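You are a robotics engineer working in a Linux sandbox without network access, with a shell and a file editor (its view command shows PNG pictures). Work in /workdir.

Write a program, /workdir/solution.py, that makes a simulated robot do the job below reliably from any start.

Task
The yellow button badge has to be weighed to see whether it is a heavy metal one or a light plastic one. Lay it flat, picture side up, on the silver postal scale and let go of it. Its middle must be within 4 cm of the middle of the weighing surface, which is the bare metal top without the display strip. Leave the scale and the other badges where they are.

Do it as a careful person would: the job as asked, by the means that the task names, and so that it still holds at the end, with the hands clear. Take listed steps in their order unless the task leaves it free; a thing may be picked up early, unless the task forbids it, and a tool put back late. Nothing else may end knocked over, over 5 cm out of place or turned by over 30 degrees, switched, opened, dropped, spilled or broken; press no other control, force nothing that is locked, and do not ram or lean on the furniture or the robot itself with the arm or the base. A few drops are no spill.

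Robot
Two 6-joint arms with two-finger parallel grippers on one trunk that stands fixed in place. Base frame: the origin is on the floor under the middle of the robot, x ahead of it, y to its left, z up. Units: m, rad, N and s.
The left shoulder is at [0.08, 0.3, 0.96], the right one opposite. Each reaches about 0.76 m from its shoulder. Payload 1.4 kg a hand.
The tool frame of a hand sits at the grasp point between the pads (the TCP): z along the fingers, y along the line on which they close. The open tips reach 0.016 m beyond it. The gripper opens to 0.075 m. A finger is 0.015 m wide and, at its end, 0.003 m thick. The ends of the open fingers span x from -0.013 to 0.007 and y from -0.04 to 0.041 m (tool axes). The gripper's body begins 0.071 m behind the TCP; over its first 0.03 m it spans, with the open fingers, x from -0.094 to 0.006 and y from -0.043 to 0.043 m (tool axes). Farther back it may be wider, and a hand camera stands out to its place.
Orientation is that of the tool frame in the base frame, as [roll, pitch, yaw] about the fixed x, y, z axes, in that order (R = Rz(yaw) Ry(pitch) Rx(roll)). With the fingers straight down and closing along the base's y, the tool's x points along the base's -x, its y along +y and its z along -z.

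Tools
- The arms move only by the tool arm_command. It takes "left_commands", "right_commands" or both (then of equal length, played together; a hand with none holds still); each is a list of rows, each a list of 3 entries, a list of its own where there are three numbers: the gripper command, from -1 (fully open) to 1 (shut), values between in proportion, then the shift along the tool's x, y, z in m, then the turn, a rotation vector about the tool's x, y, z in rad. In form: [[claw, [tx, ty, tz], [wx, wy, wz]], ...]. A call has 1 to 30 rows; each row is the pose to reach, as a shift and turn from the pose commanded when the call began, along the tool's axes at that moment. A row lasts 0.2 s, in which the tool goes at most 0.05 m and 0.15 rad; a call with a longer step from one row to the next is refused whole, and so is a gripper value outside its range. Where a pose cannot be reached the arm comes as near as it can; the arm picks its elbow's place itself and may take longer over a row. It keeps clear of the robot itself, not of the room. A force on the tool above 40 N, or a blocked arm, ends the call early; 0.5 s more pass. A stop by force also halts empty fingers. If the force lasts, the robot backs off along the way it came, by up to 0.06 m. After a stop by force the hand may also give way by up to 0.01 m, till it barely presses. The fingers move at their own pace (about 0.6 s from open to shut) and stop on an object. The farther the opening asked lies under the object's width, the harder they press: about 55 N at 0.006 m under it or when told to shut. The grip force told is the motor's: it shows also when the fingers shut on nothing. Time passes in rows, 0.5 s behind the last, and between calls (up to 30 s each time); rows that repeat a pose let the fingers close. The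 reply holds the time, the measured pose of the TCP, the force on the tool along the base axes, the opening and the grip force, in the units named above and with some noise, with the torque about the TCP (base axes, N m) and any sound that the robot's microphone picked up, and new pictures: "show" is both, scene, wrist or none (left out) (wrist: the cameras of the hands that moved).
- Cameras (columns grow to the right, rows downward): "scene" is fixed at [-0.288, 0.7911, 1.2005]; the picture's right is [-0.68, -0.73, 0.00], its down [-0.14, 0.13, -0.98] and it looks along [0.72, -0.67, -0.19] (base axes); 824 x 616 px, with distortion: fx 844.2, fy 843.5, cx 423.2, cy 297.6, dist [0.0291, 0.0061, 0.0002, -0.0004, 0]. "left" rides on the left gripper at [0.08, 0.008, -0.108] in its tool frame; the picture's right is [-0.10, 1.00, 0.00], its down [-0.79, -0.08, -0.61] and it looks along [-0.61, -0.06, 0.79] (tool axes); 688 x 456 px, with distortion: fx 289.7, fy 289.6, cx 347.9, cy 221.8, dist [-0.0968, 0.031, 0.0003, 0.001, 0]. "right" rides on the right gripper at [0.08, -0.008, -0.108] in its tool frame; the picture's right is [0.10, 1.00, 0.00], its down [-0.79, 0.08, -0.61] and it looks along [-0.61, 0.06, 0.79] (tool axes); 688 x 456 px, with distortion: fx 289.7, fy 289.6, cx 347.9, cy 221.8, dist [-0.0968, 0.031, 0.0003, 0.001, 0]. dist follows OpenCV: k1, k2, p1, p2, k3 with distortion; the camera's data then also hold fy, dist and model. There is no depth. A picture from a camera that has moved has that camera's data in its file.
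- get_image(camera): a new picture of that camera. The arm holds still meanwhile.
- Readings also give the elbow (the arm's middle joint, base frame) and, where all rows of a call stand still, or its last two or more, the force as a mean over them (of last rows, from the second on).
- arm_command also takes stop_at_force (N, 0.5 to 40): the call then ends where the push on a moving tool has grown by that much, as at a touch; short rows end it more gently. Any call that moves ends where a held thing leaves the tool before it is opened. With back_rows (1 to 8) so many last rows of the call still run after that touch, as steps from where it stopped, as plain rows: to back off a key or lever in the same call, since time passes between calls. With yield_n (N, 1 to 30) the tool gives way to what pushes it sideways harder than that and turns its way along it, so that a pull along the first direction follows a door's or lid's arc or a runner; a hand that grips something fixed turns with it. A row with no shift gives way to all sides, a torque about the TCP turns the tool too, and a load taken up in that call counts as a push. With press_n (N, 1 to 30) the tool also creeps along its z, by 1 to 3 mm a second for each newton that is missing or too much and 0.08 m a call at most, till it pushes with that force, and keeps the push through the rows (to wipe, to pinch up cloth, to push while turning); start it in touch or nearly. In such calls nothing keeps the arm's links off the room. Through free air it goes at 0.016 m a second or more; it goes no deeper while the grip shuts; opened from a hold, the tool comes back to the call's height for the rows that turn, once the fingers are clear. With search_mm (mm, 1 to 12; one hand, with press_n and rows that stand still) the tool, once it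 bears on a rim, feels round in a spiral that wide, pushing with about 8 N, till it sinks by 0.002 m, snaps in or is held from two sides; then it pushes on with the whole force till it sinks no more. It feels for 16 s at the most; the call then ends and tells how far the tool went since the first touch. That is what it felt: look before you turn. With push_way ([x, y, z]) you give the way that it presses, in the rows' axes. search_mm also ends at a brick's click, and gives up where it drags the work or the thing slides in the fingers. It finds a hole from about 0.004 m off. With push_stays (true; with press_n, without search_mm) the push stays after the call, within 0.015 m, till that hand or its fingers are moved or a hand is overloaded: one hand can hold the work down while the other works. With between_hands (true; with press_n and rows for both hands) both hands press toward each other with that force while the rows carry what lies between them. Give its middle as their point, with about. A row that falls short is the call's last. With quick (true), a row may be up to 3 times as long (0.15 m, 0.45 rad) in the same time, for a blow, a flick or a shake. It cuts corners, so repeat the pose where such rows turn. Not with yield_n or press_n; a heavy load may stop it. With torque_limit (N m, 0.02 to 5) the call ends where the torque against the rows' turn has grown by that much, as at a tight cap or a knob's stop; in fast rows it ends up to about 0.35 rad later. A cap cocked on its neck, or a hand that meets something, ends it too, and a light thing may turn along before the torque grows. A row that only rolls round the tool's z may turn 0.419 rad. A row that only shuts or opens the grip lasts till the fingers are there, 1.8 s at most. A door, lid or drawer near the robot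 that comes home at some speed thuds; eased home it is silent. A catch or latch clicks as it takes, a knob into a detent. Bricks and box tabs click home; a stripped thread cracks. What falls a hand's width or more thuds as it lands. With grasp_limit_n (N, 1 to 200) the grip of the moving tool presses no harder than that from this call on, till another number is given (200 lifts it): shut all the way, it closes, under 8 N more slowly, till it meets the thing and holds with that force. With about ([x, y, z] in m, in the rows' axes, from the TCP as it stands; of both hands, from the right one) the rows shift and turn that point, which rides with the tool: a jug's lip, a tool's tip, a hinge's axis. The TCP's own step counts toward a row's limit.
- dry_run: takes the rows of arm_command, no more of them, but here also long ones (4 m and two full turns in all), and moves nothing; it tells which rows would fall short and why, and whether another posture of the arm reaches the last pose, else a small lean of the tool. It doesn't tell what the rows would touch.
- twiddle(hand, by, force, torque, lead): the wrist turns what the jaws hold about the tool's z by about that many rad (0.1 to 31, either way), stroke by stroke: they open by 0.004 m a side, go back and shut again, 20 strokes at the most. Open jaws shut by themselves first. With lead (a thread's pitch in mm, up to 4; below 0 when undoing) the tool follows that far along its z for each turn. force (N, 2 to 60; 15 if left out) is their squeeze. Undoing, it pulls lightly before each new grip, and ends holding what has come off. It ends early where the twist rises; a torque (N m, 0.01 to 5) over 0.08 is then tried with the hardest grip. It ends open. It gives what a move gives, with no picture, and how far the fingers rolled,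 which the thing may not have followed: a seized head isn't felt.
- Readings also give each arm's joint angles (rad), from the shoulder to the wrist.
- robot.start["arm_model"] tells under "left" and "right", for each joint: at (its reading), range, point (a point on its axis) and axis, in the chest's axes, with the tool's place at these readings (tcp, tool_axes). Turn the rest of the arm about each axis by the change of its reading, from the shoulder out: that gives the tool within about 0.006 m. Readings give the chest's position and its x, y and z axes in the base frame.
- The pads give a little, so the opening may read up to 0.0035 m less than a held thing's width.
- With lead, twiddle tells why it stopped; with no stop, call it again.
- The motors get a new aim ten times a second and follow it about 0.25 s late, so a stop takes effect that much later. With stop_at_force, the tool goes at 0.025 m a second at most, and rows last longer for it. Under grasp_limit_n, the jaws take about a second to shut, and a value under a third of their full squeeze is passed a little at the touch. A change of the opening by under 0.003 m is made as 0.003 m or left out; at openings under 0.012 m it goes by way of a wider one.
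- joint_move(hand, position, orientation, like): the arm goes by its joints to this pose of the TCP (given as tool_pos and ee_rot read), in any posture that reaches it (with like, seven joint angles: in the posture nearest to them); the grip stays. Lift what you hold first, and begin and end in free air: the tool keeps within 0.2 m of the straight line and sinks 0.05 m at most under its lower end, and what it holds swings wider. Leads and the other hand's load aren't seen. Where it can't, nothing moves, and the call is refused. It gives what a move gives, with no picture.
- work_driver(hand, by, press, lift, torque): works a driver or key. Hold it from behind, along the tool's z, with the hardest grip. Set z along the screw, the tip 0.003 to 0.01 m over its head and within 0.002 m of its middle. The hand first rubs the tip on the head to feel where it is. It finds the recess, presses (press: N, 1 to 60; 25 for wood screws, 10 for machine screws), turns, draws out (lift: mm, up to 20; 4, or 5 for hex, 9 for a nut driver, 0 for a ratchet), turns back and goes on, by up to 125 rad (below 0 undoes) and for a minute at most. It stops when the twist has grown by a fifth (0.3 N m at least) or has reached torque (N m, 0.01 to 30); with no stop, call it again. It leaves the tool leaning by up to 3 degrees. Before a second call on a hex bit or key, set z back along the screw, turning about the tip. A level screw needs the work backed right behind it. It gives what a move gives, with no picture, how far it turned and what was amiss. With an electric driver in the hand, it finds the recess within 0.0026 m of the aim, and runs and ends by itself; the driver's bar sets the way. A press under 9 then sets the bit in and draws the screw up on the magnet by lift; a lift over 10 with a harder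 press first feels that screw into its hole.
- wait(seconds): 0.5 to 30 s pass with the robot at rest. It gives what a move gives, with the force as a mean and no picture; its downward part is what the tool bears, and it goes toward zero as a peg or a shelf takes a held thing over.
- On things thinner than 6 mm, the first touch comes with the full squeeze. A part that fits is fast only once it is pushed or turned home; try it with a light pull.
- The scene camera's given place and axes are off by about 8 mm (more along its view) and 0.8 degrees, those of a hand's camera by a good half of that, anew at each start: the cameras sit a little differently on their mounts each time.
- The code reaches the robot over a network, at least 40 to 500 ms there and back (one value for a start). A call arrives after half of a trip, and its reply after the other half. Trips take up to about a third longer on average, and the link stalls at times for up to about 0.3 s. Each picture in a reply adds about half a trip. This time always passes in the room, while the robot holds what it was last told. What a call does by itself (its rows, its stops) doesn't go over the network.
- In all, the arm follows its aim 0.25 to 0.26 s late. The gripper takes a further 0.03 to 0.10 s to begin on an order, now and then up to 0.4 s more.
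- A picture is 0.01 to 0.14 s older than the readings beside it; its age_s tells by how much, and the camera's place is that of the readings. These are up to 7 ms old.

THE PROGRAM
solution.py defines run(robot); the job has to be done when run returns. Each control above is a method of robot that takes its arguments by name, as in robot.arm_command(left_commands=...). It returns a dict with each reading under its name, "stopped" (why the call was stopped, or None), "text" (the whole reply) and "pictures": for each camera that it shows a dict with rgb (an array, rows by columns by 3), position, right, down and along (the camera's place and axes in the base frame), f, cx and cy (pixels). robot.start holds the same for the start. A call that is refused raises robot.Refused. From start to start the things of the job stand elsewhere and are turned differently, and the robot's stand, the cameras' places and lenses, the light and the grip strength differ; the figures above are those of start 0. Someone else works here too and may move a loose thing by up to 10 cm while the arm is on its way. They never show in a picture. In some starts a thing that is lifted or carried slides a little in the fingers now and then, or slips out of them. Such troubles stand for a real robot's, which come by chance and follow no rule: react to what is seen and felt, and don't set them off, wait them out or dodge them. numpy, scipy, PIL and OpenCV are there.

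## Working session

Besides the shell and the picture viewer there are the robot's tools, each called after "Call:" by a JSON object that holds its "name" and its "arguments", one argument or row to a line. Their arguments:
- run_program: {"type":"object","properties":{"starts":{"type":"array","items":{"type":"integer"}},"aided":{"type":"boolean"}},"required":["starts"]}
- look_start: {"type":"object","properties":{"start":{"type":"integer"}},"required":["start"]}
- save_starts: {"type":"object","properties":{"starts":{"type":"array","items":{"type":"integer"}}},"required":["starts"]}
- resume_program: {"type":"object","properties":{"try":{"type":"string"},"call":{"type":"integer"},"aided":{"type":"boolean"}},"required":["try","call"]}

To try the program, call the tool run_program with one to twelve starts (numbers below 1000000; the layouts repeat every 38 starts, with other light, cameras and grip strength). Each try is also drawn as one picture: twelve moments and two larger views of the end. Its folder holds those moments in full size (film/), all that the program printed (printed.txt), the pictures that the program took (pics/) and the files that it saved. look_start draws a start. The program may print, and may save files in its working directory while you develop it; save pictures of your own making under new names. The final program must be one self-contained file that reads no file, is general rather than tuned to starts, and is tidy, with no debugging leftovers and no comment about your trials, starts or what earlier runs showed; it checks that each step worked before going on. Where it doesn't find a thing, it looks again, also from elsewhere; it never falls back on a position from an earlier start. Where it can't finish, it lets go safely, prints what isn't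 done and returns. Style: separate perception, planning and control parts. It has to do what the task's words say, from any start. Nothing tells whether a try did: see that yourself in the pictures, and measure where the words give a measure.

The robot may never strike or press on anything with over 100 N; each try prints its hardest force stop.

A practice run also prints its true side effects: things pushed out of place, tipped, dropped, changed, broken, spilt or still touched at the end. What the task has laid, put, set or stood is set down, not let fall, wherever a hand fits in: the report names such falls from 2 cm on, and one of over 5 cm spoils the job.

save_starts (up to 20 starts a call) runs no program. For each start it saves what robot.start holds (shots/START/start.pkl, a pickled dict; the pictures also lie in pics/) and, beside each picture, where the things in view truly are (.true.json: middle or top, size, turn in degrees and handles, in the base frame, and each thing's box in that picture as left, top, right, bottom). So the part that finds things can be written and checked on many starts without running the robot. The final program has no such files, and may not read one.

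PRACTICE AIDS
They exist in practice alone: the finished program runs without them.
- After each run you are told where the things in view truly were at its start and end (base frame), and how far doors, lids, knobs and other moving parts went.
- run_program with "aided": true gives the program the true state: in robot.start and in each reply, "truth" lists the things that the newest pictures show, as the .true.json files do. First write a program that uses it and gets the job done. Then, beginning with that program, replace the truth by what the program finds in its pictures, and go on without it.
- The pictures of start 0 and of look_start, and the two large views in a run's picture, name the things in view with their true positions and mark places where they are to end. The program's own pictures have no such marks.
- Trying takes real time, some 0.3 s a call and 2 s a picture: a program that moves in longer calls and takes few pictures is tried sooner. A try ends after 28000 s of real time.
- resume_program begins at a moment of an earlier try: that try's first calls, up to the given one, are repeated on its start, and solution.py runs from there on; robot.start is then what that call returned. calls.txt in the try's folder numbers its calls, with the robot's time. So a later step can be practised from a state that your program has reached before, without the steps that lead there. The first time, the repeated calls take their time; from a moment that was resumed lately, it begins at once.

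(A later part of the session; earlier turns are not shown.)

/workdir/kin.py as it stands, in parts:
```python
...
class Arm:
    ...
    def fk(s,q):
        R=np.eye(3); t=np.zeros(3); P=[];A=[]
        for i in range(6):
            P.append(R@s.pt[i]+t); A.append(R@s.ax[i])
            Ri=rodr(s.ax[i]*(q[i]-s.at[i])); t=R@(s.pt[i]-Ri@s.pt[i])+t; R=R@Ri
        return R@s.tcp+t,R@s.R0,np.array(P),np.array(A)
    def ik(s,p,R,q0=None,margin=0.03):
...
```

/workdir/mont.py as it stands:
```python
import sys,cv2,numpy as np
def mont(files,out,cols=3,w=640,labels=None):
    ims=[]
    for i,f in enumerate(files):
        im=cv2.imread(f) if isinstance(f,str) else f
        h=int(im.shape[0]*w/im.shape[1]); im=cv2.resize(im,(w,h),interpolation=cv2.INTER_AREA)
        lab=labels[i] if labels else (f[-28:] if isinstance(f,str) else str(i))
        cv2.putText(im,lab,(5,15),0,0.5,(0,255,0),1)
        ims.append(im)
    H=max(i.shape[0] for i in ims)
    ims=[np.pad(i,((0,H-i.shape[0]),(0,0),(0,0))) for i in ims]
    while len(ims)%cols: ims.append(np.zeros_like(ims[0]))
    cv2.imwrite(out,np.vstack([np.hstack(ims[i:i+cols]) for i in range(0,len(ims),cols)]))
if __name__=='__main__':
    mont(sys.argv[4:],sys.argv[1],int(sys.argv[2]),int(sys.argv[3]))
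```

```bash
cd /workdir; cat > explib.py <<'E'
import numpy as np, pickle, cv2
from scipy.spatial.transform import Rotation as Rot
def rodr(v): return Rot.from_rotvec(v).as_matrix()
def tool_R(head,tilt):
    return rodr([0,0,head])@rodr([0,-tilt,0])@np.diag([-1.,1,-1])
class X:
    def __init__(s,robot):
        s.r=robot; s.last=robot.start; s.grip={'left':-1,'right':-1}; s.log=[robot.start]
    def pose(s,h):
        return np.array(s.last[h+'_tool_pos']),Rot.from_euler('xyz',s.last[h+'_ee_rot']).as_matrix()
    def cmd(s,h,rows,**k):
        s.last=s.r.arm_command(**{h+'_commands':rows},**k); s.last['args']=(h,rows,k); s.log.append(s.last); return s.last
    def go(s,h,p,R,v=0.03,w=0.1,hold=1,quiet=False,**k):
        p0,R0=s.pose(h); d=R0.T@(np.array(p)-p0); r=Rot.from_matrix(R0.T@R).as_rotvec()
        n=int(min(26,max(1,np.ceil(max(np.linalg.norm(d)/v,np.linalg.norm(r)/w)))))
        rows=[[s.grip[h],list(d*i/n),list(r*i/n)] for i in range(1,n+1)]
        rows+=[rows[-1]]*hold
        o=s.cmd(h,rows,**k)
        p1,R1=s.pose(h)
        if not quiet: print(h,'go',np.round(p,4),'err mm',np.round(1e3*(p1-p),1),'deg',np.round(np.degrees(Rot.from_matrix(R1@R.T).as_rotvec()),2),'F',o[h+'_force'],'w',o[h+'_grip_width'],o['stopped'],[l for l in o['text'].split('\n') if 'reach' in l])
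        return o
    def save(s):
        pickle.dump(s.log,open('log.pkl','wb'))
def polar(h,ang,r,z):
    return np.array([0.06+r*np.cos(ang),(0.3 if h=='left' else -0.3)+r*np.sin(ang),z])
E
cat > exp2.py <<'E'
def run(robot):
    x=X(robot); d=np.radians
    T={}
    for t in robot.start['truth']: T.setdefault(t['name'],t)
    for h in ['left','right']:
        p,R=x.pose(h); x.go(h,p+[0,0,0.09],R,quiet=True)
    h='right'
    x.go(h,polar(h,d(0),0.36,1.12),tool_R(d(15),d(30)),quiet=True,show='wrist')
    x.go(h,polar(h,d(20),0.38,1.12),tool_R(d(20),d(30)),quiet=True,show='wrist')
    h='left'
    x.go(h,polar(h,d(20),0.38,1.12),tool_R(d(0),d(30)),quiet=True,show='wrist')
    x.go(h,polar(h,d(0),0.36,1.12),tool_R(d(-10),d(30)),quiet=True,show='wrist')
    x.go(h,polar(h,d(-25),0.40,1.12),tool_R(d(-15),d(30)),quiet=True,show='both')
    b=np.array([t for t in x.last['truth'] if t['name']=='button badge' and t['centre'][2]<0.885][0]['centre'])
    st=np.array(T['rubber stamp']['centre'])
    a=np.arctan2(b[1]-0.3,b[0]-0.06); r=np.hypot(b[1]-0.3,b[0]-0.06)
    tilt=np.clip(np.interp(r,[0.52,0.59,0.63,0.67],[21,36,45,50]),25,50)
    r=min(r,0.65)
    x.go(h,polar(h,a,r-0.08,1.0),tool_R(a,d(tilt)),quiet=True,show='wrist')
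    if np.linalg.norm((st-b)[:2])>0.10 or st[0]>b[0]+0.04:
        x.go(h,polar(h,a,r-0.04,0.95),tool_R(a,d(tilt)),quiet=True,show='wrist')
        x.grip[h]=-0.5
        x.go(h,polar(h,a,r-0.015,0.925),tool_R(a,d(tilt)),quiet=True,show='both',hold=2)
    x.save()
E
cat explib.py exp2.py > solution.py
```

```text
(no output)
```

Call:
{"name": "run_program", "arguments": {
  "starts": [0,1,2,4,6,7,8,9,14,19,25,27],
  "aided": true
}}

```text
start 0: the program ran to its end; ended at 16 s after 8 calls; force stops 0; side effects: none; picture: runs/004_start0/film.png
truly, at the start (base frame, m): button badge middle [0.696, 0.239, 0.883], turned 49.0 degrees; postal scale pan top [0.602, -0.01, 0.898], turned 90.0 degrees; badge blank middle [0.6, 0.37, 0.883], turned 100.0 degrees; badge blank middle [0.6, 0.425, 0.883], turned 50.0 degrees; badge blank middle [0.6, 0.48, 0.883], turned 0.0 degrees; rubber stamp middle [0.67, 0.31, 0.919], turned -90.0 degrees; postal scale middle [0.62, -0.01, 0.889], turned 90.0 degrees; postal scale tare button middle [0.706, 0.045, 0.899], slid to -0.0 (shut 0.0, open 0.002); band shirt middle [0.821, -0.425, 0.885], its own corners [[0.703, -0.285, 0.882], [0.932, -0.284, 0.882], [0.773, -0.371, 0.883], [0.868, -0.371, 0.885]], 33% lying open; open disc mailer middle [0.64, -0.67, 0.888], turned -90.0 degrees
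truly, at the end (base frame, m): button badge middle [0.696, 0.239, 0.883], turned 49.0 degrees; postal scale pan top [0.602, -0.01, 0.898], turned 90.0 degrees; rubber stamp middle [0.67, 0.31, 0.919], turned -90.0 degrees; badge blank middle [0.6, 0.37, 0.883], turned 100.0 degrees; badge blank middle [0.6, 0.425, 0.883], turned 50.0 degrees; postal scale tare button middle [0.706, 0.045, 0.899], slid to -0.0 (shut 0.0, open 0.002); badge blank middle [0.6, 0.48, 0.883], turned 0.0 degrees; postal scale middle [0.62, -0.01, 0.889], turned 90.0 degrees; button badge middle [0.906, 0.314, 0.887], turned -160.0 degrees; button badge middle [0.906, 0.357, 0.887], turned 150.0 degrees; button badge middle [0.906, 0.4, 0.887], turned 100.0 degrees; button badge middle [0.947, 0.314, 0.887], turned 90.0 degrees; button badge middle [0.947, 0.357, 0.887], turned 40.0 degrees; button badge middle [0.906, 0.443, 0.887], turned 50.0 degrees; badge tub middle [0.94, 0.4, 0.895], turned -90.0 degrees; button badge middle [0.947, 0.4, 0.887], turned -10.0 degrees
truly, parts that move: postal scale tare button slides from 0 (shut) to 2 (open) mm: -0 at the start, -0 to -0 on the way, -0 at the end; badge press lever turns from -62 (shut) to 0 (open) degrees: -62 at the start, -62 to -62 on the way, -62 at the end

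start 1: the program ran to its end; ended at 20 s after 10 calls; force stops 0; side effects: none; picture: runs/004_start1/film.png
truly, at the start (base frame, m): button badge middle [0.497, 0.185, 0.883], turned -44.0 degrees; postal scale pan top [0.552, -0.119, 0.898], turned 90.0 degrees; rubber stamp middle [0.62, 0.201, 0.919], turned -90.0 degrees; postal scale middle [0.57, -0.119, 0.889], turned 90.0 degrees; postal scale tare button middle [0.656, -0.064, 0.899], slid to -0.0 (shut 0.0, open 0.002); band shirt middle [0.771, -0.475, 0.885], its own corners [[0.653, -0.335, 0.882], [0.882, -0.334, 0.882], [0.723, -0.421, 0.883], [0.818, -0.421, 0.885]], 33% lying open
truly, at the end (base frame, m): button badge middle [0.512, 0.131, 0.883], turned -43.0 degrees; postal scale pan top [0.552, -0.119, 0.898], turned 90.0 degrees; rubber stamp middle [0.62, 0.201, 0.919], turned -90.0 degrees; badge blank middle [0.55, 0.32, 0.883], turned 100.0 degrees; badge blank middle [0.55, 0.375, 0.883], turned 50.0 degrees; postal scale middle [0.57, -0.119, 0.889], turned 90.0 degrees; postal scale tare button middle [0.656, -0.064, 0.899], slid to -0.0 (shut 0.0, open 0.002); button badge middle [0.856, 0.35, 0.887], turned 100.0 degrees; button badge middle [0.856, 0.393, 0.887], turned 50.0 degrees; button badge middle [0.897, 0.307, 0.887], turned 40.0 degrees; badge tub middle [0.89, 0.35, 0.895], turned -90.0 degrees
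truly, parts that move: postal scale tare button slides from 0 (shut) to 2 (open) mm: -0 at the start, -0 to -0 on the way, -0 at the end; badge press lever turns from -62 (shut) to 0 (open) degrees: -62 at the start, -62 to -62 on the way, -62 at the end

start 2: the program ran to its end; ended at 18 s after 10 calls; force stops 0; side effects: none; picture: runs/004_start2/film.png
truly, at the start (base frame, m): button badge middle [0.552, 0.22, 0.883], turned -55.0 degrees; postal scale pan top [0.552, 0.067, 0.898], turned 90.0 degrees; badge blank middle [0.55, 0.37, 0.883], turned 100.0 degrees; badge blank middle [0.55, 0.425, 0.883], turned 50.0 degrees; badge blank middle [0.55, 0.48, 0.883], turned 0.0 degrees; rubber stamp middle [0.62, 0.387, 0.919], turned -90.0 degrees; postal scale middle [0.57, 0.067, 0.889], turned 90.0 degrees; postal scale tare button middle [0.656, 0.122, 0.899], slid to -0.0 (shut 0.0, open 0.002); band shirt middle [0.771, -0.425, 0.885], its own corners [[0.653, -0.285, 0.882], [0.882, -0.284, 0.882], [0.723, -0.371, 0.883], [0.818, -0.371, 0.885]], 33% lying open; open disc mailer middle [0.59, -0.67, 0.888], turned -90.0 degrees
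truly, at the end (base frame, m): button badge middle [0.618, 0.192, 0.883], turned -55.0 degrees; postal scale pan top [0.552, 0.067, 0.898], turned 90.0 degrees; badge blank middle [0.55, 0.37, 0.883], turned 100.0 degrees; postal scale tare button middle [0.656, 0.122, 0.899], slid to -0.0 (shut 0.0, open 0.002); postal scale middle [0.57, 0.067, 0.889], turned 90.0 degrees; rubber stamp middle [0.62, 0.387, 0.919], turned -90.0 degrees; badge blank middle [0.55, 0.425, 0.883], turned 50.0 degrees; badge blank middle [0.55, 0.48, 0.883], turned 0.0 degrees; button badge middle [0.856, 0.357, 0.887], turned 150.0 degrees; button badge middle [0.856, 0.4, 0.887], turned 100.0 degrees; button badge middle [0.897, 0.357, 0.887], turned 40.0 degrees; button badge middle [0.856, 0.443, 0.887], turned 50.0 degrees; badge tub middle [0.89, 0.4, 0.895], turned -90.0 degrees; button badge middle [0.897, 0.4, 0.887], turned -10.0 degrees; button badge middle [0.856, 0.486, 0.887], turned 0.0 degrees; button badge middle [0.938, 0.4, 0.887], turned -120.0 degrees
truly, parts that move: postal scale tare button slides from 0 (shut) to 2 (open) mm: -0 at the start, -0 to -0 on the way, -0 at the end; badge press lever turns from -62 (shut) to 0 (open) degrees: -62 at the start, -62 to -62 on the way, -62 at the end

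start 4: the program ran to its end; ended at 21 s after 10 calls; force stops 0; side effects: none; picture: runs/004_start4/film.png
truly, at the start (base frame, m): button badge middle [0.678, -0.012, 0.883], turned 104.0 degrees; postal scale pan top [0.646, -0.15, 0.898], turned 90.0 degrees; badge blank middle [0.55, 0.32, 0.883], turned 100.0 degrees; badge blank middle [0.55, 0.375, 0.883], turned 50.0 degrees; badge blank middle [0.55, 0.43, 0.883], turned 0.0 degrees; postal scale middle [0.664, -0.15, 0.889], turned 90.0 degrees; rubber stamp middle [0.714, 0.17, 0.919], turned -90.0 degrees; band shirt middle [0.771, -0.475, 0.885], its own corners [[0.653, -0.335, 0.882], [0.882, -0.334, 0.882], [0.723, -0.421, 0.883], [0.818, -0.421, 0.885]], 33% lying open; postal scale tare button middle [0.75, -0.095, 0.899], slid to -0.0 (shut 0.0, open 0.002)
truly, at the end (base frame, m): button badge middle [0.748, -0.019, 0.883], turned 95.0 degrees; postal scale pan top [0.646, -0.15, 0.898], turned 90.0 degrees; postal scale tare button middle [0.75, -0.095, 0.899], slid to -0.0 (shut 0.0, open 0.002); postal scale middle [0.664, -0.15, 0.889], turned 90.0 degrees; rubber stamp middle [0.714, 0.17, 0.919], turned -90.0 degrees; index card middle [0.933, -0.03, 0.881], turned 0.0 degrees; badge blank middle [0.55, 0.32, 0.883], turned 100.0 degrees; cassette case middle [0.95, -0.16, 0.888], turned -95.0 degrees; badge blank middle [0.55, 0.375, 0.883], turned 50.0 degrees; button badge middle [0.856, 0.307, 0.887], turned 150.0 degrees; button badge middle [0.897, 0.307, 0.887], turned 40.0 degrees; button badge middle [0.856, 0.35, 0.887], turned 100.0 degrees; badge blank middle [0.55, 0.43, 0.883], turned 0.0 degrees; badge tub middle [0.89, 0.35, 0.895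], turned -90.0 degrees; ink pad middle [1.04, 0.15, 0.888], turned 0.0 degrees; button badge middle [0.897, 0.35, 0.887], turned -10.0 degrees
truly, parts that move: postal scale tare button slides from 0 (shut) to 2 (open) mm: -0 at the start, -0 to -0 on the way, -0 at the end; badge press lever turns from -62 (shut) to 0 (open) degrees: -62 at the start, -62 to -62 on the way, -62 at the end

start 6: the program ran to its end; ended at 19 s after 10 calls; force stops 0; side effects: none; picture: runs/004_start6/film.png
truly, at the start (base frame, m): button badge middle [0.644, 0.178, 0.883], turned 167.0 degrees; postal scale pan top [0.707, -0.1, 0.898], turned 90.0 degrees; badge blank middle [0.55, 0.37, 0.883], turned 100.0 degrees; badge blank middle [0.55, 0.425, 0.883], turned 50.0 degrees; badge blank middle [0.55, 0.48, 0.883], turned 0.0 degrees; postal scale middle [0.725, -0.1, 0.889], turned 90.0 degrees; rubber stamp middle [0.775, 0.22, 0.919], turned -90.0 degrees; band shirt middle [0.771, -0.425, 0.885], its own corners [[0.653, -0.285, 0.882], [0.882, -0.284, 0.882], [0.723, -0.371, 0.883], [0.818, -0.371, 0.885]], 33% lying open; open disc mailer middle [0.59, -0.67, 0.888], turned -90.0 degrees
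truly, at the end (base frame, m): button badge middle [0.644, 0.178, 0.883], turned 167.0 degrees; postal scale pan top [0.707, -0.1, 0.898], turned 90.0 degrees; rubber stamp middle [0.775, 0.22, 0.919], turned -90.0 degrees; badge blank middle [0.55, 0.37, 0.883], turned 100.0 degrees; badge blank middle [0.55, 0.425, 0.883], turned 50.0 degrees; button badge middle [0.856, 0.357, 0.887], turned 150.0 degrees; postal scale tare button middle [0.811, -0.045, 0.899], slid to -0.0 (shut 0.0, open 0.002); postal scale middle [0.725, -0.1, 0.889], turned 90.0 degrees; button badge middle [0.897, 0.314, 0.887], turned 90.0 degrees; badge blank middle [0.55, 0.48, 0.883], turned 0.0 degrees; button badge middle [0.856, 0.4, 0.887], turned 100.0 degrees; button badge middle [0.897, 0.357, 0.887], turned 40.0 degrees; button badge middle [0.938, 0.314, 0.887], turned -20.0 degrees; badge tub middle [0.89, 0.4, 0.895], turned -90.0 degrees; index card middle [0.933, 0.02, 0.881], turned 0.0 degrees; button badge middle [0.897, 0.4, 0.887], turned -10.0 degrees
truly, parts that move: badge press lever turns from -62 (shut) to 0 (open) degrees: -62 at the start, -62 to -62 on the way, -62 at the end; postal scale tare button slides from 0 (shut) to 2 (open) mm: -0 at the start, -0 to -0 on the way, -0 at the end

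start 7: the program ran to its end; ended at 19 s after 10 calls; force stops 0; side effects: none; picture: runs/004_start7/film.png
truly, at the start (base frame, m): button badge middle [0.558, 0.37, 0.883], turned -172.0 degrees; postal scale pan top [0.552, 0.126, 0.898], turned 90.0 degrees; badge blank middle [0.55, 0.53, 0.883], turned 0.0 degrees; badge blank middle [0.55, 0.475, 0.883], turned 50.0 degrees; open disc mailer middle [0.59, -0.62, 0.888], turned -90.0 degrees; band shirt middle [0.771, -0.375, 0.885], its own corners [[0.653, -0.235, 0.882], [0.882, -0.234, 0.882], [0.723, -0.321, 0.883], [0.818, -0.321, 0.885]], 33% lying open; badge blank middle [0.55, 0.42, 0.883], turned 100.0 degrees; rubber stamp middle [0.62, 0.446, 0.919], turned -90.0 degrees; open disc mailer flap middle [0.692, -0.62, 0.978], turned to 105.0 degrees (shut 0.0, open 115.0)
truly, at the end (base frame, m): button badge middle [0.558, 0.37, 0.883], turned -172.0 degrees; postal scale pan top [0.552, 0.126, 0.898], turned 90.0 degrees; badge blank middle [0.55, 0.42, 0.883], turned 100.0 degrees; rubber stamp middle [0.62, 0.446, 0.919], turned -90.0 degrees; badge blank middle [0.55, 0.475, 0.883], turned 50.0 degrees; badge blank middle [0.55, 0.53, 0.883], turned 0.0 degrees; postal scale tare button middle [0.656, 0.181, 0.899], slid to -0.0 (shut 0.0, open 0.002); postal scale middle [0.57, 0.126, 0.889], turned 90.0 degrees; button badge middle [0.856, 0.364, 0.887], turned -160.0 degrees; button badge middle [0.856, 0.407, 0.887], turned 150.0 degrees; button badge middle [0.856, 0.45, 0.887], turned 100.0 degrees; button badge middle [0.856, 0.493, 0.887], turned 50.0 degrees; button badge middle [0.897, 0.364, 0.887], turned 90.0 degrees; button badge middle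 [0.856, 0.536, 0.887], turned 0.0 degrees; button badge middle [0.897, 0.407, 0.887], turned 40.0 degrees; badge tub middle [0.89, 0.45, 0.895], turned -90.0 degrees
truly, parts that move: open disc mailer flap turns from 0 (shut) to 115 (open) degrees: 105 at the start, 105 to 105 on the way, 105 at the end; postal scale tare button slides from 0 (shut) to 2 (open) mm: -0 at the start, -0 to -0 on the way, -0 at the end; badge press lever turns from -62 (shut) to 0 (open) degrees: -62 at the start, -62 to -62 on the way, -62 at the end

start 8: the program ran to its end; ended at 20 s after 10 calls; force stops 0; side effects: none; picture: runs/004_start8/film.png
truly, at the start (base frame, m): button badge middle [0.582, 0.076, 0.883], turned -39.0 degrees; postal scale pan top [0.626, -0.05, 0.898], turned 90.0 degrees; badge blank middle [0.55, 0.42, 0.883], turned 100.0 degrees; badge blank middle [0.55, 0.475, 0.883], turned 50.0 degrees; badge blank middle [0.55, 0.53, 0.883], turned 0.0 degrees; rubber stamp middle [0.694, 0.27, 0.919], turned -90.0 degrees; postal scale middle [0.644, -0.05, 0.889], turned 90.0 degrees; open disc mailer middle [0.59, -0.62, 0.888], turned -90.0 degrees; band shirt middle [0.771, -0.375, 0.885], its own corners [[0.653, -0.235, 0.882], [0.882, -0.234, 0.882], [0.723, -0.321, 0.883], [0.818, -0.321, 0.885]], 33% lying open; postal scale tare button middle [0.73, 0.005, 0.899], slid to -0.0 (shut 0.0, open 0.002); open disc mailer flap middle [0.692, -0.62, 0.978], turned to 105.0 degrees (shut 0.0, open 115.0)
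truly, at the end (base frame, m): button badge middle [0.582, 0.076, 0.883], turned -39.0 degrees; postal scale pan top [0.626, -0.05, 0.898], turned 90.0 degrees; postal scale middle [0.644, -0.05, 0.889], turned 90.0 degrees; postal scale tare button middle [0.73, 0.005, 0.899], slid to -0.0 (shut 0.0, open 0.002); rubber stamp middle [0.694, 0.27, 0.919], turned -90.0 degrees; badge blank middle [0.55, 0.42, 0.883], turned 100.0 degrees; index card middle [0.933, 0.07, 0.881], turned 0.0 degrees; badge blank middle [0.55, 0.475, 0.883], turned 50.0 degrees; cassette case middle [0.95, -0.06, 0.888], turned -95.0 degrees; button badge middle [0.856, 0.407, 0.887], turned 150.0 degrees; badge blank middle [0.55, 0.53, 0.883], turned 0.0 degrees
truly, parts that move: postal scale tare button slides from 0 (shut) to 2 (open) mm: -0 at the start, -0 to -0 on the way, -0 at the end; open disc mailer flap turns from 0 (shut) to 115 (open) degrees: 105 at the start, 105 to 105 on the way, 105 at the end; badge press lever turns from -62 (shut) to 0 (open) degrees: -62 at the start, -62 to -62 on the way, -62 at the end

start 9: the program ran to its end; ended at 20 s after 10 calls; force stops 0; side effects: none; picture: runs/004_start9/film.png
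truly, at the start (base frame, m): button badge middle [0.597, 0.058, 0.883], turned 25.0 degrees; postal scale pan top [0.509, -0.15, 0.898], turned 90.0 degrees; badge blank middle [0.55, 0.32, 0.883], turned 100.0 degrees; postal scale middle [0.527, -0.15, 0.889], turned 90.0 degrees; rubber stamp middle [0.577, 0.17, 0.919], turned -90.0 degrees; postal scale tare button middle [0.613, -0.095, 0.899], slid to -0.0 (shut 0.0, open 0.002); band shirt middle [0.771, -0.475, 0.885], its own corners [[0.653, -0.335, 0.882], [0.882, -0.334, 0.882], [0.723, -0.421, 0.883], [0.818, -0.421, 0.885]], 33% lying open
truly, at the end (base frame, m): button badge middle [0.523, 0.068, 0.883], turned 24.0 degrees; postal scale pan top [0.509, -0.15, 0.898], turned 90.0 degrees; rubber stamp middle [0.577, 0.17, 0.919], turned -90.0 degrees; postal scale tare button middle [0.613, -0.095, 0.899], slid to -0.0 (shut 0.0, open 0.002); postal scale middle [0.527, -0.15, 0.889], turned 90.0 degrees; badge blank middle [0.55, 0.32, 0.883], turned 100.0 degrees; badge blank middle [0.55, 0.375, 0.883], turned 50.0 degrees; index card middle [0.933, -0.03, 0.881], turned 0.0 degrees; badge blank middle [0.55, 0.43, 0.883], turned 0.0 degrees; badge tub middle [0.89, 0.35, 0.895], turned -90.0 degrees; cassette case middle [0.95, -0.16, 0.888], turned -95.0 degrees
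truly, parts that move: postal scale tare button slides from 0 (shut) to 2 (open) mm: -0 at the start, -0 to -0 on the way, -0 at the end; badge press lever turns from -62 (shut) to 0 (open) degrees: -62 at the start, -62 to -62 on the way, -62 at the end

start 14: the program ran to its end; ended at 18 s after 10 calls; force stops 0; side effects: none; picture: runs/004_start14/film.png
truly, at the start (base frame, m): button badge middle [0.522, 0.206, 0.883], turned -30.0 degrees; postal scale pan top [0.511, -0.1, 0.898], turned 90.0 degrees; badge blank middle [0.55, 0.37, 0.883], turned 100.0 degrees; badge blank middle [0.55, 0.425, 0.883], turned 50.0 degrees; rubber stamp middle [0.579, 0.22, 0.919], turned -90.0 degrees; postal scale middle [0.529, -0.1, 0.889], turned 90.0 degrees; badge blank middle [0.55, 0.48, 0.883], turned 0.0 degrees; postal scale tare button middle [0.615, -0.045, 0.899], slid to -0.0 (shut 0.0, open 0.002); band shirt middle [0.771, -0.425, 0.885], its own corners [[0.653, -0.285, 0.882], [0.882, -0.284, 0.882], [0.723, -0.371, 0.883], [0.818, -0.371, 0.885]], 33% lying open
truly, at the end (base frame, m): button badge middle [0.522, 0.206, 0.883], turned -30.0 degrees; postal scale pan top [0.511, -0.1, 0.898], turned 90.0 degrees; rubber stamp middle [0.579, 0.22, 0.919], turned -90.0 degrees; badge blank middle [0.55, 0.37, 0.883], turned 100.0 degrees; badge blank middle [0.55, 0.425, 0.883], turned 50.0 degrees; postal scale middle [0.529, -0.1, 0.889], turned 90.0 degrees; postal scale tare button middle [0.615, -0.045, 0.899], slid to -0.0 (shut 0.0, open 0.002); badge blank middle [0.55, 0.48, 0.883], turned 0.0 degrees; button badge middle [0.897, 0.357, 0.887], turned 40.0 degrees; badge tub middle [0.89, 0.4, 0.895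], turned -90.0 degrees; button badge middle [0.897, 0.4, 0.887], turned -10.0 degrees
truly, parts that move: postal scale tare button slides from 0 (shut) to 2 (open) mm: -0 at the start, -0 to -0 on the way, -0 at the end; badge press lever turns from -62 (shut) to 0 (open) degrees: -62 at the start, -62 to -62 on the way, -62 at the end

start 19: the program ran to its end; ended at 20 s after 10 calls; force stops 0; side effects: none; picture: runs/004_start19/film.png
truly, at the start (base frame, m): button badge middle [0.481, 0.309, 0.883], turned 80.0 degrees; postal scale pan top [0.552, 0.087, 0.898], turned 90.0 degrees; badge blank middle [0.55, 0.48, 0.883], turned 0.0 degrees; badge blank middle [0.55, 0.425, 0.883], turned 50.0 degrees; band shirt middle [0.771, -0.425, 0.885], its own corners [[0.653, -0.285, 0.882], [0.882, -0.284, 0.882], [0.723, -0.371, 0.883], [0.818, -0.371, 0.885]], 33% lying open; badge blank middle [0.55, 0.37, 0.883], turned 100.0 degrees; open disc mailer middle [0.59, -0.67, 0.888], turned -90.0 degrees; postal scale middle [0.57, 0.087, 0.889], turned 90.0 degrees; rubber stamp middle [0.62, 0.407, 0.919], turned -90.0 degrees
truly, at the end (base frame, m): button badge middle [0.481, 0.309, 0.883], turned 80.0 degrees; postal scale pan top [0.552, 0.087, 0.898], turned 90.0 degrees; badge blank middle [0.55, 0.37, 0.883], turned 100.0 degrees; badge blank middle [0.55, 0.425, 0.883], turned 50.0 degrees; rubber stamp middle [0.62, 0.407, 0.919], turned -90.0 degrees; badge blank middle [0.55, 0.48, 0.883], turned 0.0 degrees; postal scale middle [0.57, 0.087, 0.889], turned 90.0 degrees; postal scale tare button middle [0.656, 0.142, 0.899], slid to -0.0 (shut 0.0, open 0.002); button badge middle [0.856, 0.357, 0.887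], turned 150.0 degrees; button badge middle [0.856, 0.4, 0.887], turned 100.0 degrees; button badge middle [0.856, 0.443, 0.887], turned 50.0 degrees; button badge middle [0.856, 0.486, 0.887], turned 0.0 degrees; button badge middle [0.897, 0.314, 0.887], turned 90.0 degrees; button badge middle [0.897, 0.357, 0.887], turned 40.0 degrees; badge tub middle [0.89, 0.4, 0.895], turned -90.0 degrees; button badge middle [0.897, 0.4, 0.887], turned -10.0 degrees
truly, parts that move: badge press lever turns from -62 (shut) to 0 (open) degrees: -62 at the start, -62 to -62 on the way, -62 at the end; postal scale tare button slides from 0 (shut) to 2 (open) mm: -0 at the start, -0 to -0 on the way, -0 at the end

start 25: the program ran to its end; ended at 19 s after 10 calls; force stops 0; side effects: none; picture: runs/004_start25/film.png
truly, at the start (base frame, m): button badge middle [0.649, 0.202, 0.883], turned 130.0 degrees; postal scale pan top [0.642, -0.1, 0.898], turned 90.0 degrees; badge blank middle [0.6, 0.37, 0.883], turned 100.0 degrees; rubber stamp middle [0.71, 0.22, 0.919], turned -90.0 degrees; postal scale middle [0.66, -0.1, 0.889], turned 90.0 degrees; postal scale tare button middle [0.746, -0.045, 0.899], slid to -0.0 (shut 0.0, open 0.002); band shirt middle [0.821, -0.425, 0.885], its own corners [[0.703, -0.285, 0.882], [0.932, -0.284, 0.882], [0.773, -0.371, 0.883], [0.868, -0.371, 0.885]], 33% lying open; open disc mailer middle [0.64, -0.67, 0.888], turned -90.0 degrees
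truly, at the end (base frame, m): button badge middle [0.649, 0.202, 0.883], turned 130.0 degrees; postal scale pan top [0.642, -0.1, 0.898], turned 90.0 degrees; rubber stamp middle [0.71, 0.22, 0.919], turned -90.0 degrees; badge blank middle [0.6, 0.37, 0.883], turned 100.0 degrees; badge blank middle [0.6, 0.425, 0.883], turned 50.0 degrees; postal scale tare button middle [0.746, -0.045, 0.899], slid to -0.0 (shut 0.0, open 0.002); badge blank middle [0.6, 0.48, 0.883], turned 0.0 degrees; postal scale middle [0.66, -0.1, 0.889], turned 90.0 degrees; button badge middle [0.947, 0.314, 0.887], turned 90.0 degrees; button badge middle [0.947, 0.357, 0.887], turned 40.0 degrees; badge tub middle [0.94, 0.4, 0.895], turned -90.0 degrees; button badge middle [0.947, 0.4, 0.887], turned -10.0 degrees; button badge middle [0.988, 0.314, 0.887], turned -20.0 degrees; index card middle [0.983, 0.02, 0.881], turned 0.0 degrees; button badge middle [0.988, 0.4, 0.887], turned -120.0 degrees; button badge middle [1.029, 0.314, 0.887], turned -130.0 degrees
truly, parts that move: postal scale tare button slides from 0 (shut) to 2 (open) mm: -0 at the start, -0 to -0 on the way, -0 at the end; badge press lever turns from -62 (shut) to 0 (open) degrees: -62 at the start, -62 to -62 on the way, -62 at the end

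start 27: the program ran to its end; ended at 19 s after 10 calls; force stops 0; side effects: none; picture: runs/004_start27/film.png
truly, at the start (base frame, m): button badge middle [0.737, 0.185, 0.883], turned 132.0 degrees; postal scale pan top [0.602, -0.032, 0.898], turned 90.0 degrees; badge blank middle [0.6, 0.32, 0.883], turned 100.0 degrees; badge blank middle [0.6, 0.375, 0.883], turned 50.0 degrees; badge blank middle [0.6, 0.43, 0.883], turned 0.0 degrees; rubber stamp middle [0.67, 0.288, 0.919], turned -90.0 degrees; postal scale middle [0.62, -0.032, 0.889], turned 90.0 degrees; postal scale tare button middle [0.706, 0.023, 0.899], slid to -0.0 (shut 0.0, open 0.002)
truly, at the end (base frame, m): button badge middle [0.737, 0.185, 0.883], turned 132.0 degrees; postal scale pan top [0.602, -0.032, 0.898], turned 90.0 degrees; rubber stamp middle [0.67, 0.288, 0.919], turned -90.0 degrees; badge blank middle [0.6, 0.32, 0.883], turned 100.0 degrees; postal scale tare button middle [0.706, 0.023, 0.899], slid to -0.0 (shut 0.0, open 0.002); badge blank middle [0.6, 0.375, 0.883], turned 50.0 degrees; postal scale middle [0.62, -0.032, 0.889], turned 90.0 degrees; badge blank middle [0.6, 0.43, 0.883], turned 0.0 degrees; badge tub middle [0.94, 0.35, 0.895], turned -90.0 degrees; button badge middle [1.029, 0.307, 0.887], turned 180.0 degrees; index card middle [0.983, -0.03, 0.881], turned 0.0 degrees; ink pad middle [1.09, 0.15, 0.888], turned 0.0 degrees; badge press lever middle [0.806, 0.57, 1.081], turned to -62.0 degrees (shut -62.0, open 0.0)
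truly, parts that move: postal scale tare button slides from 0 (shut) to 2 (open) mm: -0 at the start, -0 to -0 on the way, -0 at the end; badge press lever turns from -62 (shut) to 0 (open) degrees: -62 at the start, -62 to -62 on the way, -62 at the end
```

```bash
cd /workdir
python3 mont.py tmp/m1.png 4 490 runs/004_start25/pics/00[3-9]_{right,left}.png runs/004_start25/pics/010_left.png 2>&1 | tail -1; python3 mont.py tmp/m1.png 4 490 $(ls runs/004_start25/pics/0*_{right,left}.png | grep -v 000_) $(ls runs/004_start8/pics/0*_{right,left}.png | grep -v 000_)
```

```text
(no output)
```

View /workdir/tmp/m1.png

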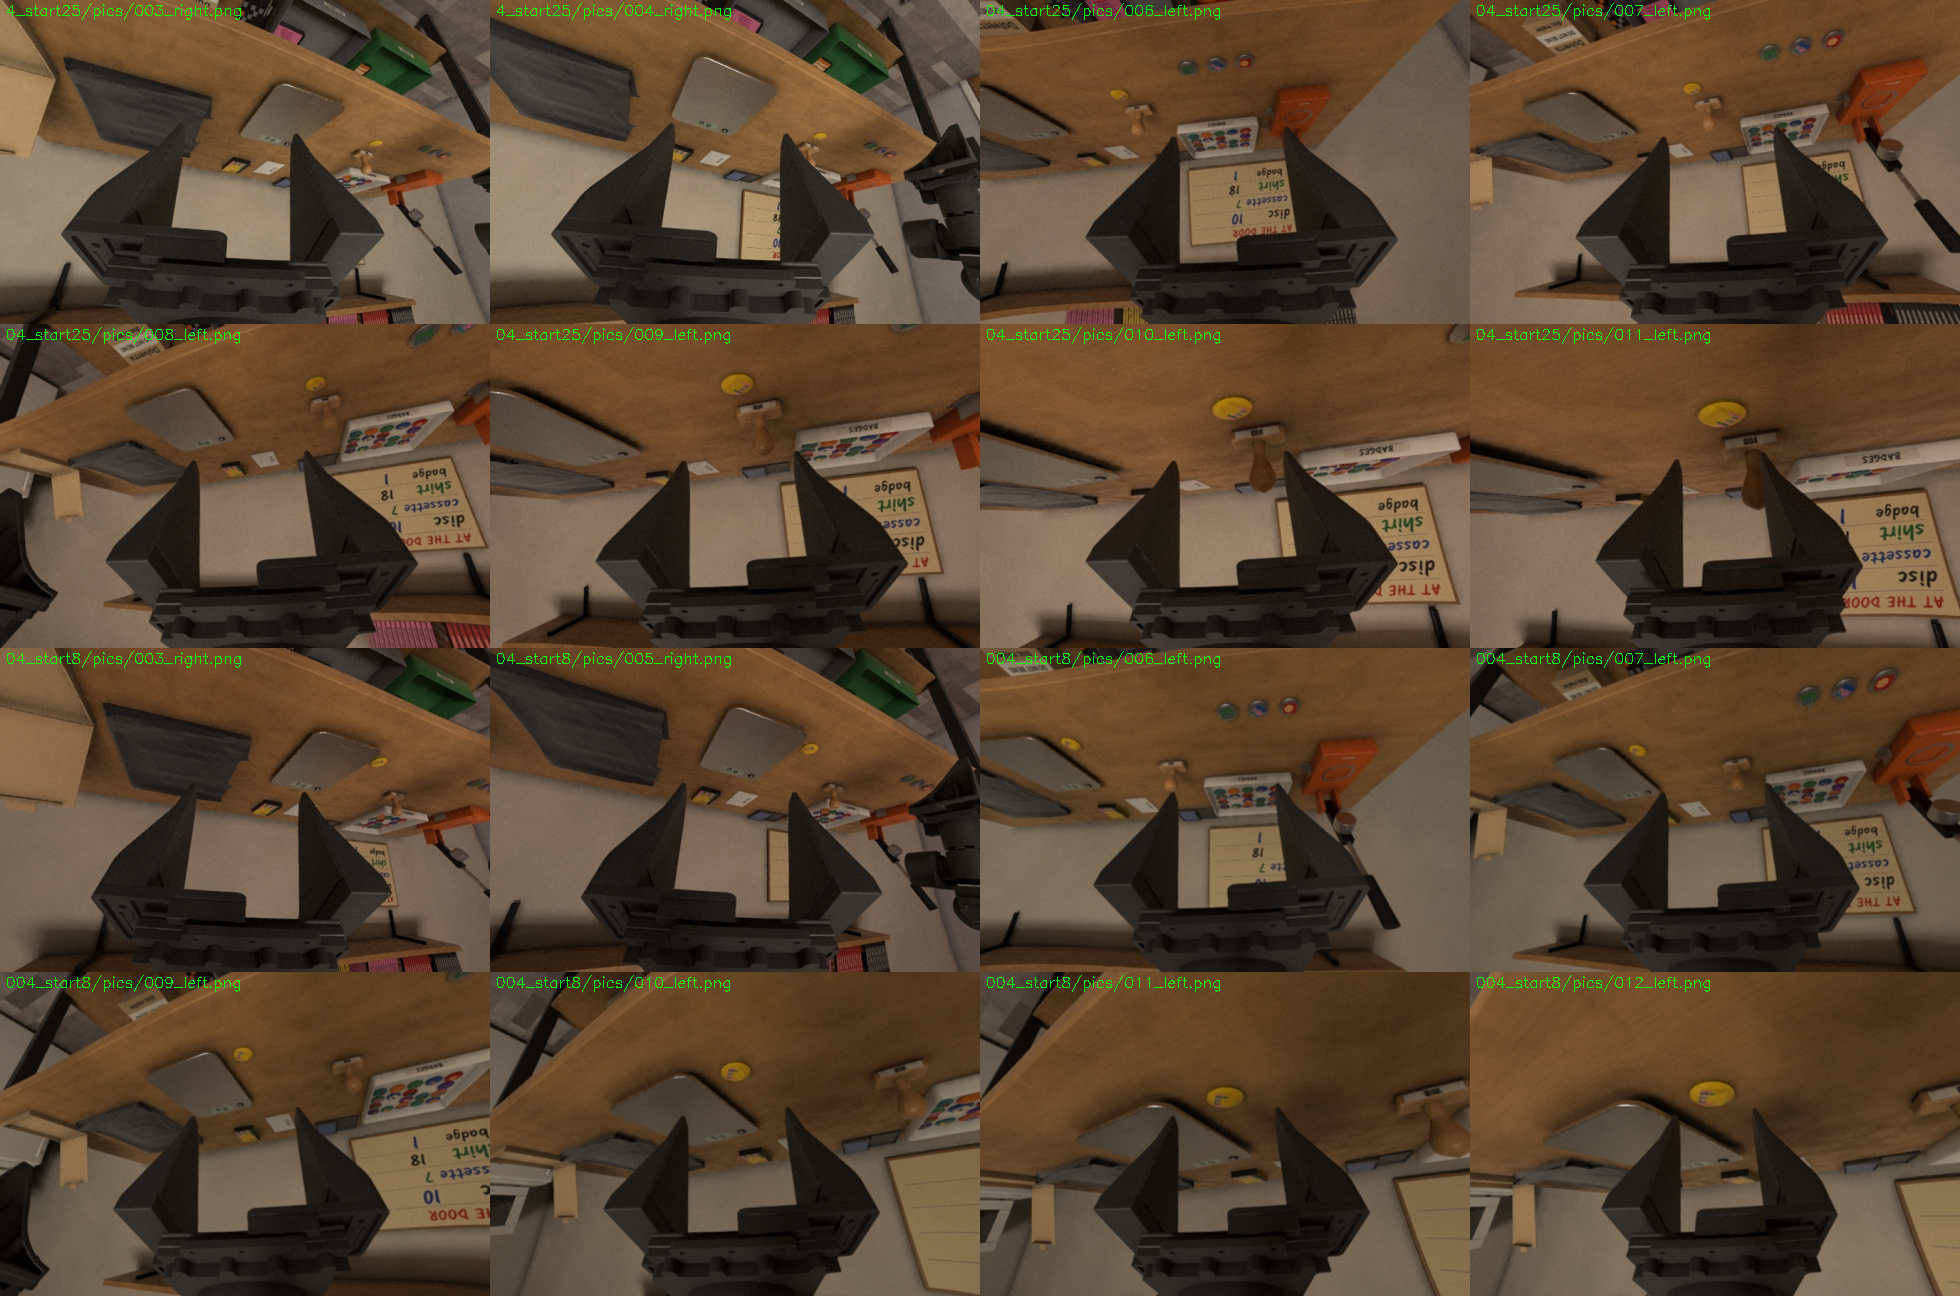

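```bash
cd /workdir; cat > t4.py <<'E'
from kin import *; from vis import Cam; import cv2
np.set_printoptions(precision=1,suppress=True,linewidth=170)
for s in [1,8,25]:
    L=pickle.load(open(f'runs/004_start{s}/log.pkl','rb')); h='left'; a=Arm(L[0],h)
    pose=lambda o:(np.array(o[h+'_tool_pos']),Rot.from_euler('xyz',o[h+'_ee_rot']).as_matrix())
    pc,Rc=np.array([0.4,0.3,0.89]),np.diag([-1.,1,-1]); qp=np.array(L[0][h+'_joint angles'])[a.idx]; qcp=qp
    print('start',s,pose(L[0])[0]*1e3)
    for o in L[1:]:
        if o['args'][0]!=h: continue
        row=o['args'][1][-1]; pc=pc+Rc@row[1]; Rc=Rc@rodr(np.array(row[2]))
        q=np.array(o[h+'_joint angles'])[a.idx]; qc,ok=a.ik(pc,Rc,q,0)
        p,R=pose(o); pf,Rf,_,_=a.fk(q)
        t=''
        if h in o.get('pictures',{}):
            c=Cam(o['pictures'][h]); t=f'cam {1e3*R.T@(c.p-p)} {np.degrees(Rot.from_matrix(R.T@c.R).as_rotvec())}'
        print('dq',np.degrees(qc-qcp),'lag mrad',1e3*(qc-q),'mm',1e3*(pc-p),'fk',1e3*(pf-p),'F',o[h+'_force'],t); qp=q; qcp=qc
E
python3 t4.py
cat > t5.py <<'E'
import pickle,numpy as np,cv2
from mont import mont
for h in ['left','right']:
    acc=0
    for s in [0,1,2,4,6,7,8,9,14,19,25,27]:
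        L=pickle.load(open(f'runs/004_start{s}/log.pkl','rb'))
        P=[o['pictures'][h]['rgb'] for o in L if h in o.get('pictures',{}) and o[h+'_grip_width']>0.07]
        m=np.max([p[...,0] for p in P],0); m=cv2.GaussianBlur(m,(0,0),0.8)
        acc=acc+cv2.Canny((m<75).astype(np.uint8)*255,50,100)/255.
    cv2.imwrite(f'tmp/{h}.png',cv2.resize((acc*70).clip(0,255).astype(np.uint8)[150:,100:600],None,fx=2,fy=2))
mont(['tmp/left.png','tmp/right.png'],'tmp/m1.png',2,900)
E
python3 t5.py
```

```text
start 1 [396.6 300.1 884.7]
dq [  0.3  -1.5 -19.6  21.1   0.5   0.4] lag mrad [  0.2  11.1 -53.8  24.2   8.8   2.1] mm [6.2 1.4 9.3] fk [-0.2  0.1  0.6] F [0.2, 0.1, -2.5] 
dq [-22.5  -8.4 -22.4   1.6 -10.8 -19.6] lag mrad [ 10.6  15.3 -23.    9.6   6.5   6.3] mm [ 3.2 -1.9  0.3] fk [-0.   0.2  0. ] F [3.3, 0.9, 5.1] cam [  79.7    8.3 -106.5] [-28.4 -31.2  91.7]
dq [21.3 -6.4 10.7 -4.3  5.4  9.9] lag mrad [  8.1   8.8 -41.5  17.9  16.5   9.3] mm [ 1.8 -0.3  7.5] fk [ 0.1  0.2 -0.2] F [3.2, -0.1, 3.0] cam [  79.6    8.4 -106.7] [-28.4 -31.3  91.7]
dq [ 27.6  11.5 -16.8   4.7  12.2  19.7] lag mrad [  7.2  56.3 -97.9  53.1  17.8   6.2] mm [ 4.3 -2.9  3. ] fk [-0.3 -0.4  0.4] F [-2.2, 1.7, -2.7] cam [  79.6    8.5 -106.6] [-28.4 -31.4  91.7]
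dq [-11.4 -12.2  44.2 -26.6  -5.8  -9.7] lag mrad [ -0.1   2.6 -22.   10.   -0.7  -7.7] mm [ 2.4 -0.3  5.3] fk [-0.2  0.2 -0. ] F [3.8, -2.1, 1.9] cam [  79.6    8.5 -106.6] [-28.3 -31.4  91.7]
dq [ -0.5   7.8   1.5 -10.3  -1.1  -0.8] lag mrad [  2.   21.6 -33.3  16.9   1.1  -2.9] mm [ 3.8 -1.8  0.8] fk [-0.5 -0.2 -0.3] F [-1.0, 0.5, 1.0] cam [  79.7    8.5 -106.5] [-28.4 -31.4  91.7]
dq [ 0.2  7.4 -3.5 -2.9  0.2  0.3] lag mrad [  1.9  19.4 -37.2  12.6   5.    1.8] mm [ 6.2 -1.9  3.1] fk [-0.2 -0.1  0.4] F [-3.2, 1.0, -0.2] cam [  79.5    8.5 -106.6] [-28.4 -31.4  91.7]
start 8 [397.8 297.7 885.6]
dq [ -0.1  -1.2 -19.8  21.3   0.4   0.4] lag mrad [ -1.1   6.3 -54.5  37.6   6.8   6.9] mm [ 2.9  1.7 11. ] fk [-0.3  0.5  0.1] F [-0.2, 0.5, -2.0] 
dq [-22.7  -8.2 -23.3   2.7 -10.7 -19.5] lag mrad [  4.1  28.5 -68.5  36.6   9.    4.9] mm [1.9 0.7 6.4] fk [-0.1  0.2  0.2] F [-2.3, -1.7, -3.6] cam [  79.9    8.6 -107.3] [-28.6 -31.3  91.7]
dq [21.2 -6.3  9.9 -4.4  5.5  9.8] lag mrad [  2.8  25.7 -64.1  34.8  18.9   6.1] mm [2.4 2.2 7.8] fk [0.1 0.3 0.5] F [5.4, 0.4, 4.3] cam [  80.1    8.5 -107.5] [-28.5 -31.2  91.7]
dq [ 27.4  11.9 -16.3   4.6  11.8  19.6] lag mrad [ -7.4  58.9 -98.2  53.5   9.2   5.2] mm [6.5 1.9 1.2] fk [-0.1  0.4 -0.1] F [-4.2, 1.9, -4.9] cam [  80.1    9.  -107.1] [-28.4 -31.3  91.7]
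dq [ -3.5   9.   17.9 -28.   -6.2  -9.8] lag mrad [-10.   37.4 -50.2  31.2  -2.1  -7.6] mm [ 5.2  3.1 -3.2] fk [-0.1  0.1  0.2] F [-1.6, -0.2, 0.7] cam [  80.4    8.8 -107.2] [-28.4 -31.4  91.7]
dq [ 0.1 10.  -4.  -5.7 -0.6 -0.6] lag mrad [ -9.1  46.1 -80.8  35.9  -5.8  -4.7] mm [9.3 0.6 0.7] fk [-0.   0.3 -0. ] F [-5.5, 3.4, -2.2] cam [  80.4    8.7 -107.2] [-28.4 -31.4  91.7]
dq [  0.    8.6 -10.1   0.6  -0.2   0.2] lag mrad [  -8.5   56.3 -101.8   55.6    0.4   -1.3] mm [ 7.8  2.2 -1.5] fk [-0.2  0.3 -0.8] F [-6.4, 3.4, -1.4] cam [  80.2    8.4 -107.2] [-28.5 -31.3  91.7]
start 25 [393.5 299.6 888.9]
dq [ -0.2  -1.7 -18.7  19.5  -0.1   0.2] lag mrad [ -5.3  -3.2 -26.2  -4.2  -2.2   2.6] mm [6.9 1.3 5.6] fk [ 0.1  0.1 -0.4] F [-0.9, 0.3, -2.1] 
dq [-23.1 -10.  -18.7  -1.  -11.8 -19.4] lag mrad [ -2.8   2.5 -11.9  -5.1  -8.3   2.9] mm [2.9 0.9 2.7] fk [ 0.3  0.3 -0.4] F [-3.0, -2.0, -3.8] cam [  79.5    7.4 -106.8] [-28.5 -31.4  91.8]
dq [21.5 -5.3  7.2 -2.6  5.8  9.5] lag mrad [  1.2 -10.4  -0.2 -15.5  10.5   7.2] mm [2.1 0.9 4.3] fk [ 0.2 -0.2 -0.4] F [-0.3, 0.8, -0.5] cam [  79.5    7.5 -106.5] [-28.7 -31.4  91.8]
dq [ 28.1  10.4 -13.5   2.8  12.8  19.8] lag mrad [ -5.2  11.7 -19.1   1.3   8.1  -2.6] mm [4.7 1.7 0.8] fk [ 0.3 -0.1 -0.3] F [-6.7, 4.3, -8.8] cam [  79.9    7.9 -106.3] [-28.6 -31.4  91.8]
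dq [-17.3  11.5  15.6 -34.5  -6.5 -10.1] lag mrad [ -8.9  15.4 -18.6 -10.4  -4.6  -4.7] mm [ 7.2  2.4 -0.3] fk [ 0.3 -0.6 -0.5] F [-2.9, 0.5, -0.4] cam [  79.5    7.3 -106.5] [-28.5 -31.4  91.8]
dq [-0.1 10.9 -5.7 -5.4 -0.6 -0.1] lag mrad [-10.2  27.3 -45.9  -3.   -6.2  -5.9] mm [10.5  3.   2.5] fk [-0.1 -0.2  0.1] F [-6.5, 0.1, -1.3] cam [  79.7    7.8 -106.8] [-28.5 -31.4  91.8]
dq [-0.1  8.2 -9.2  0.4 -0.2 -0.1] lag mrad [ -6.5  37.1 -62.6   1.7  -1.9  -3.1] mm [11.7  2.5  1. ] fk [ 0.   0.7 -0.7] F [-7.7, 0.7, -0.9] cam [  80.     7.8 -106.4] [-28.6 -31.4  91.8]
```

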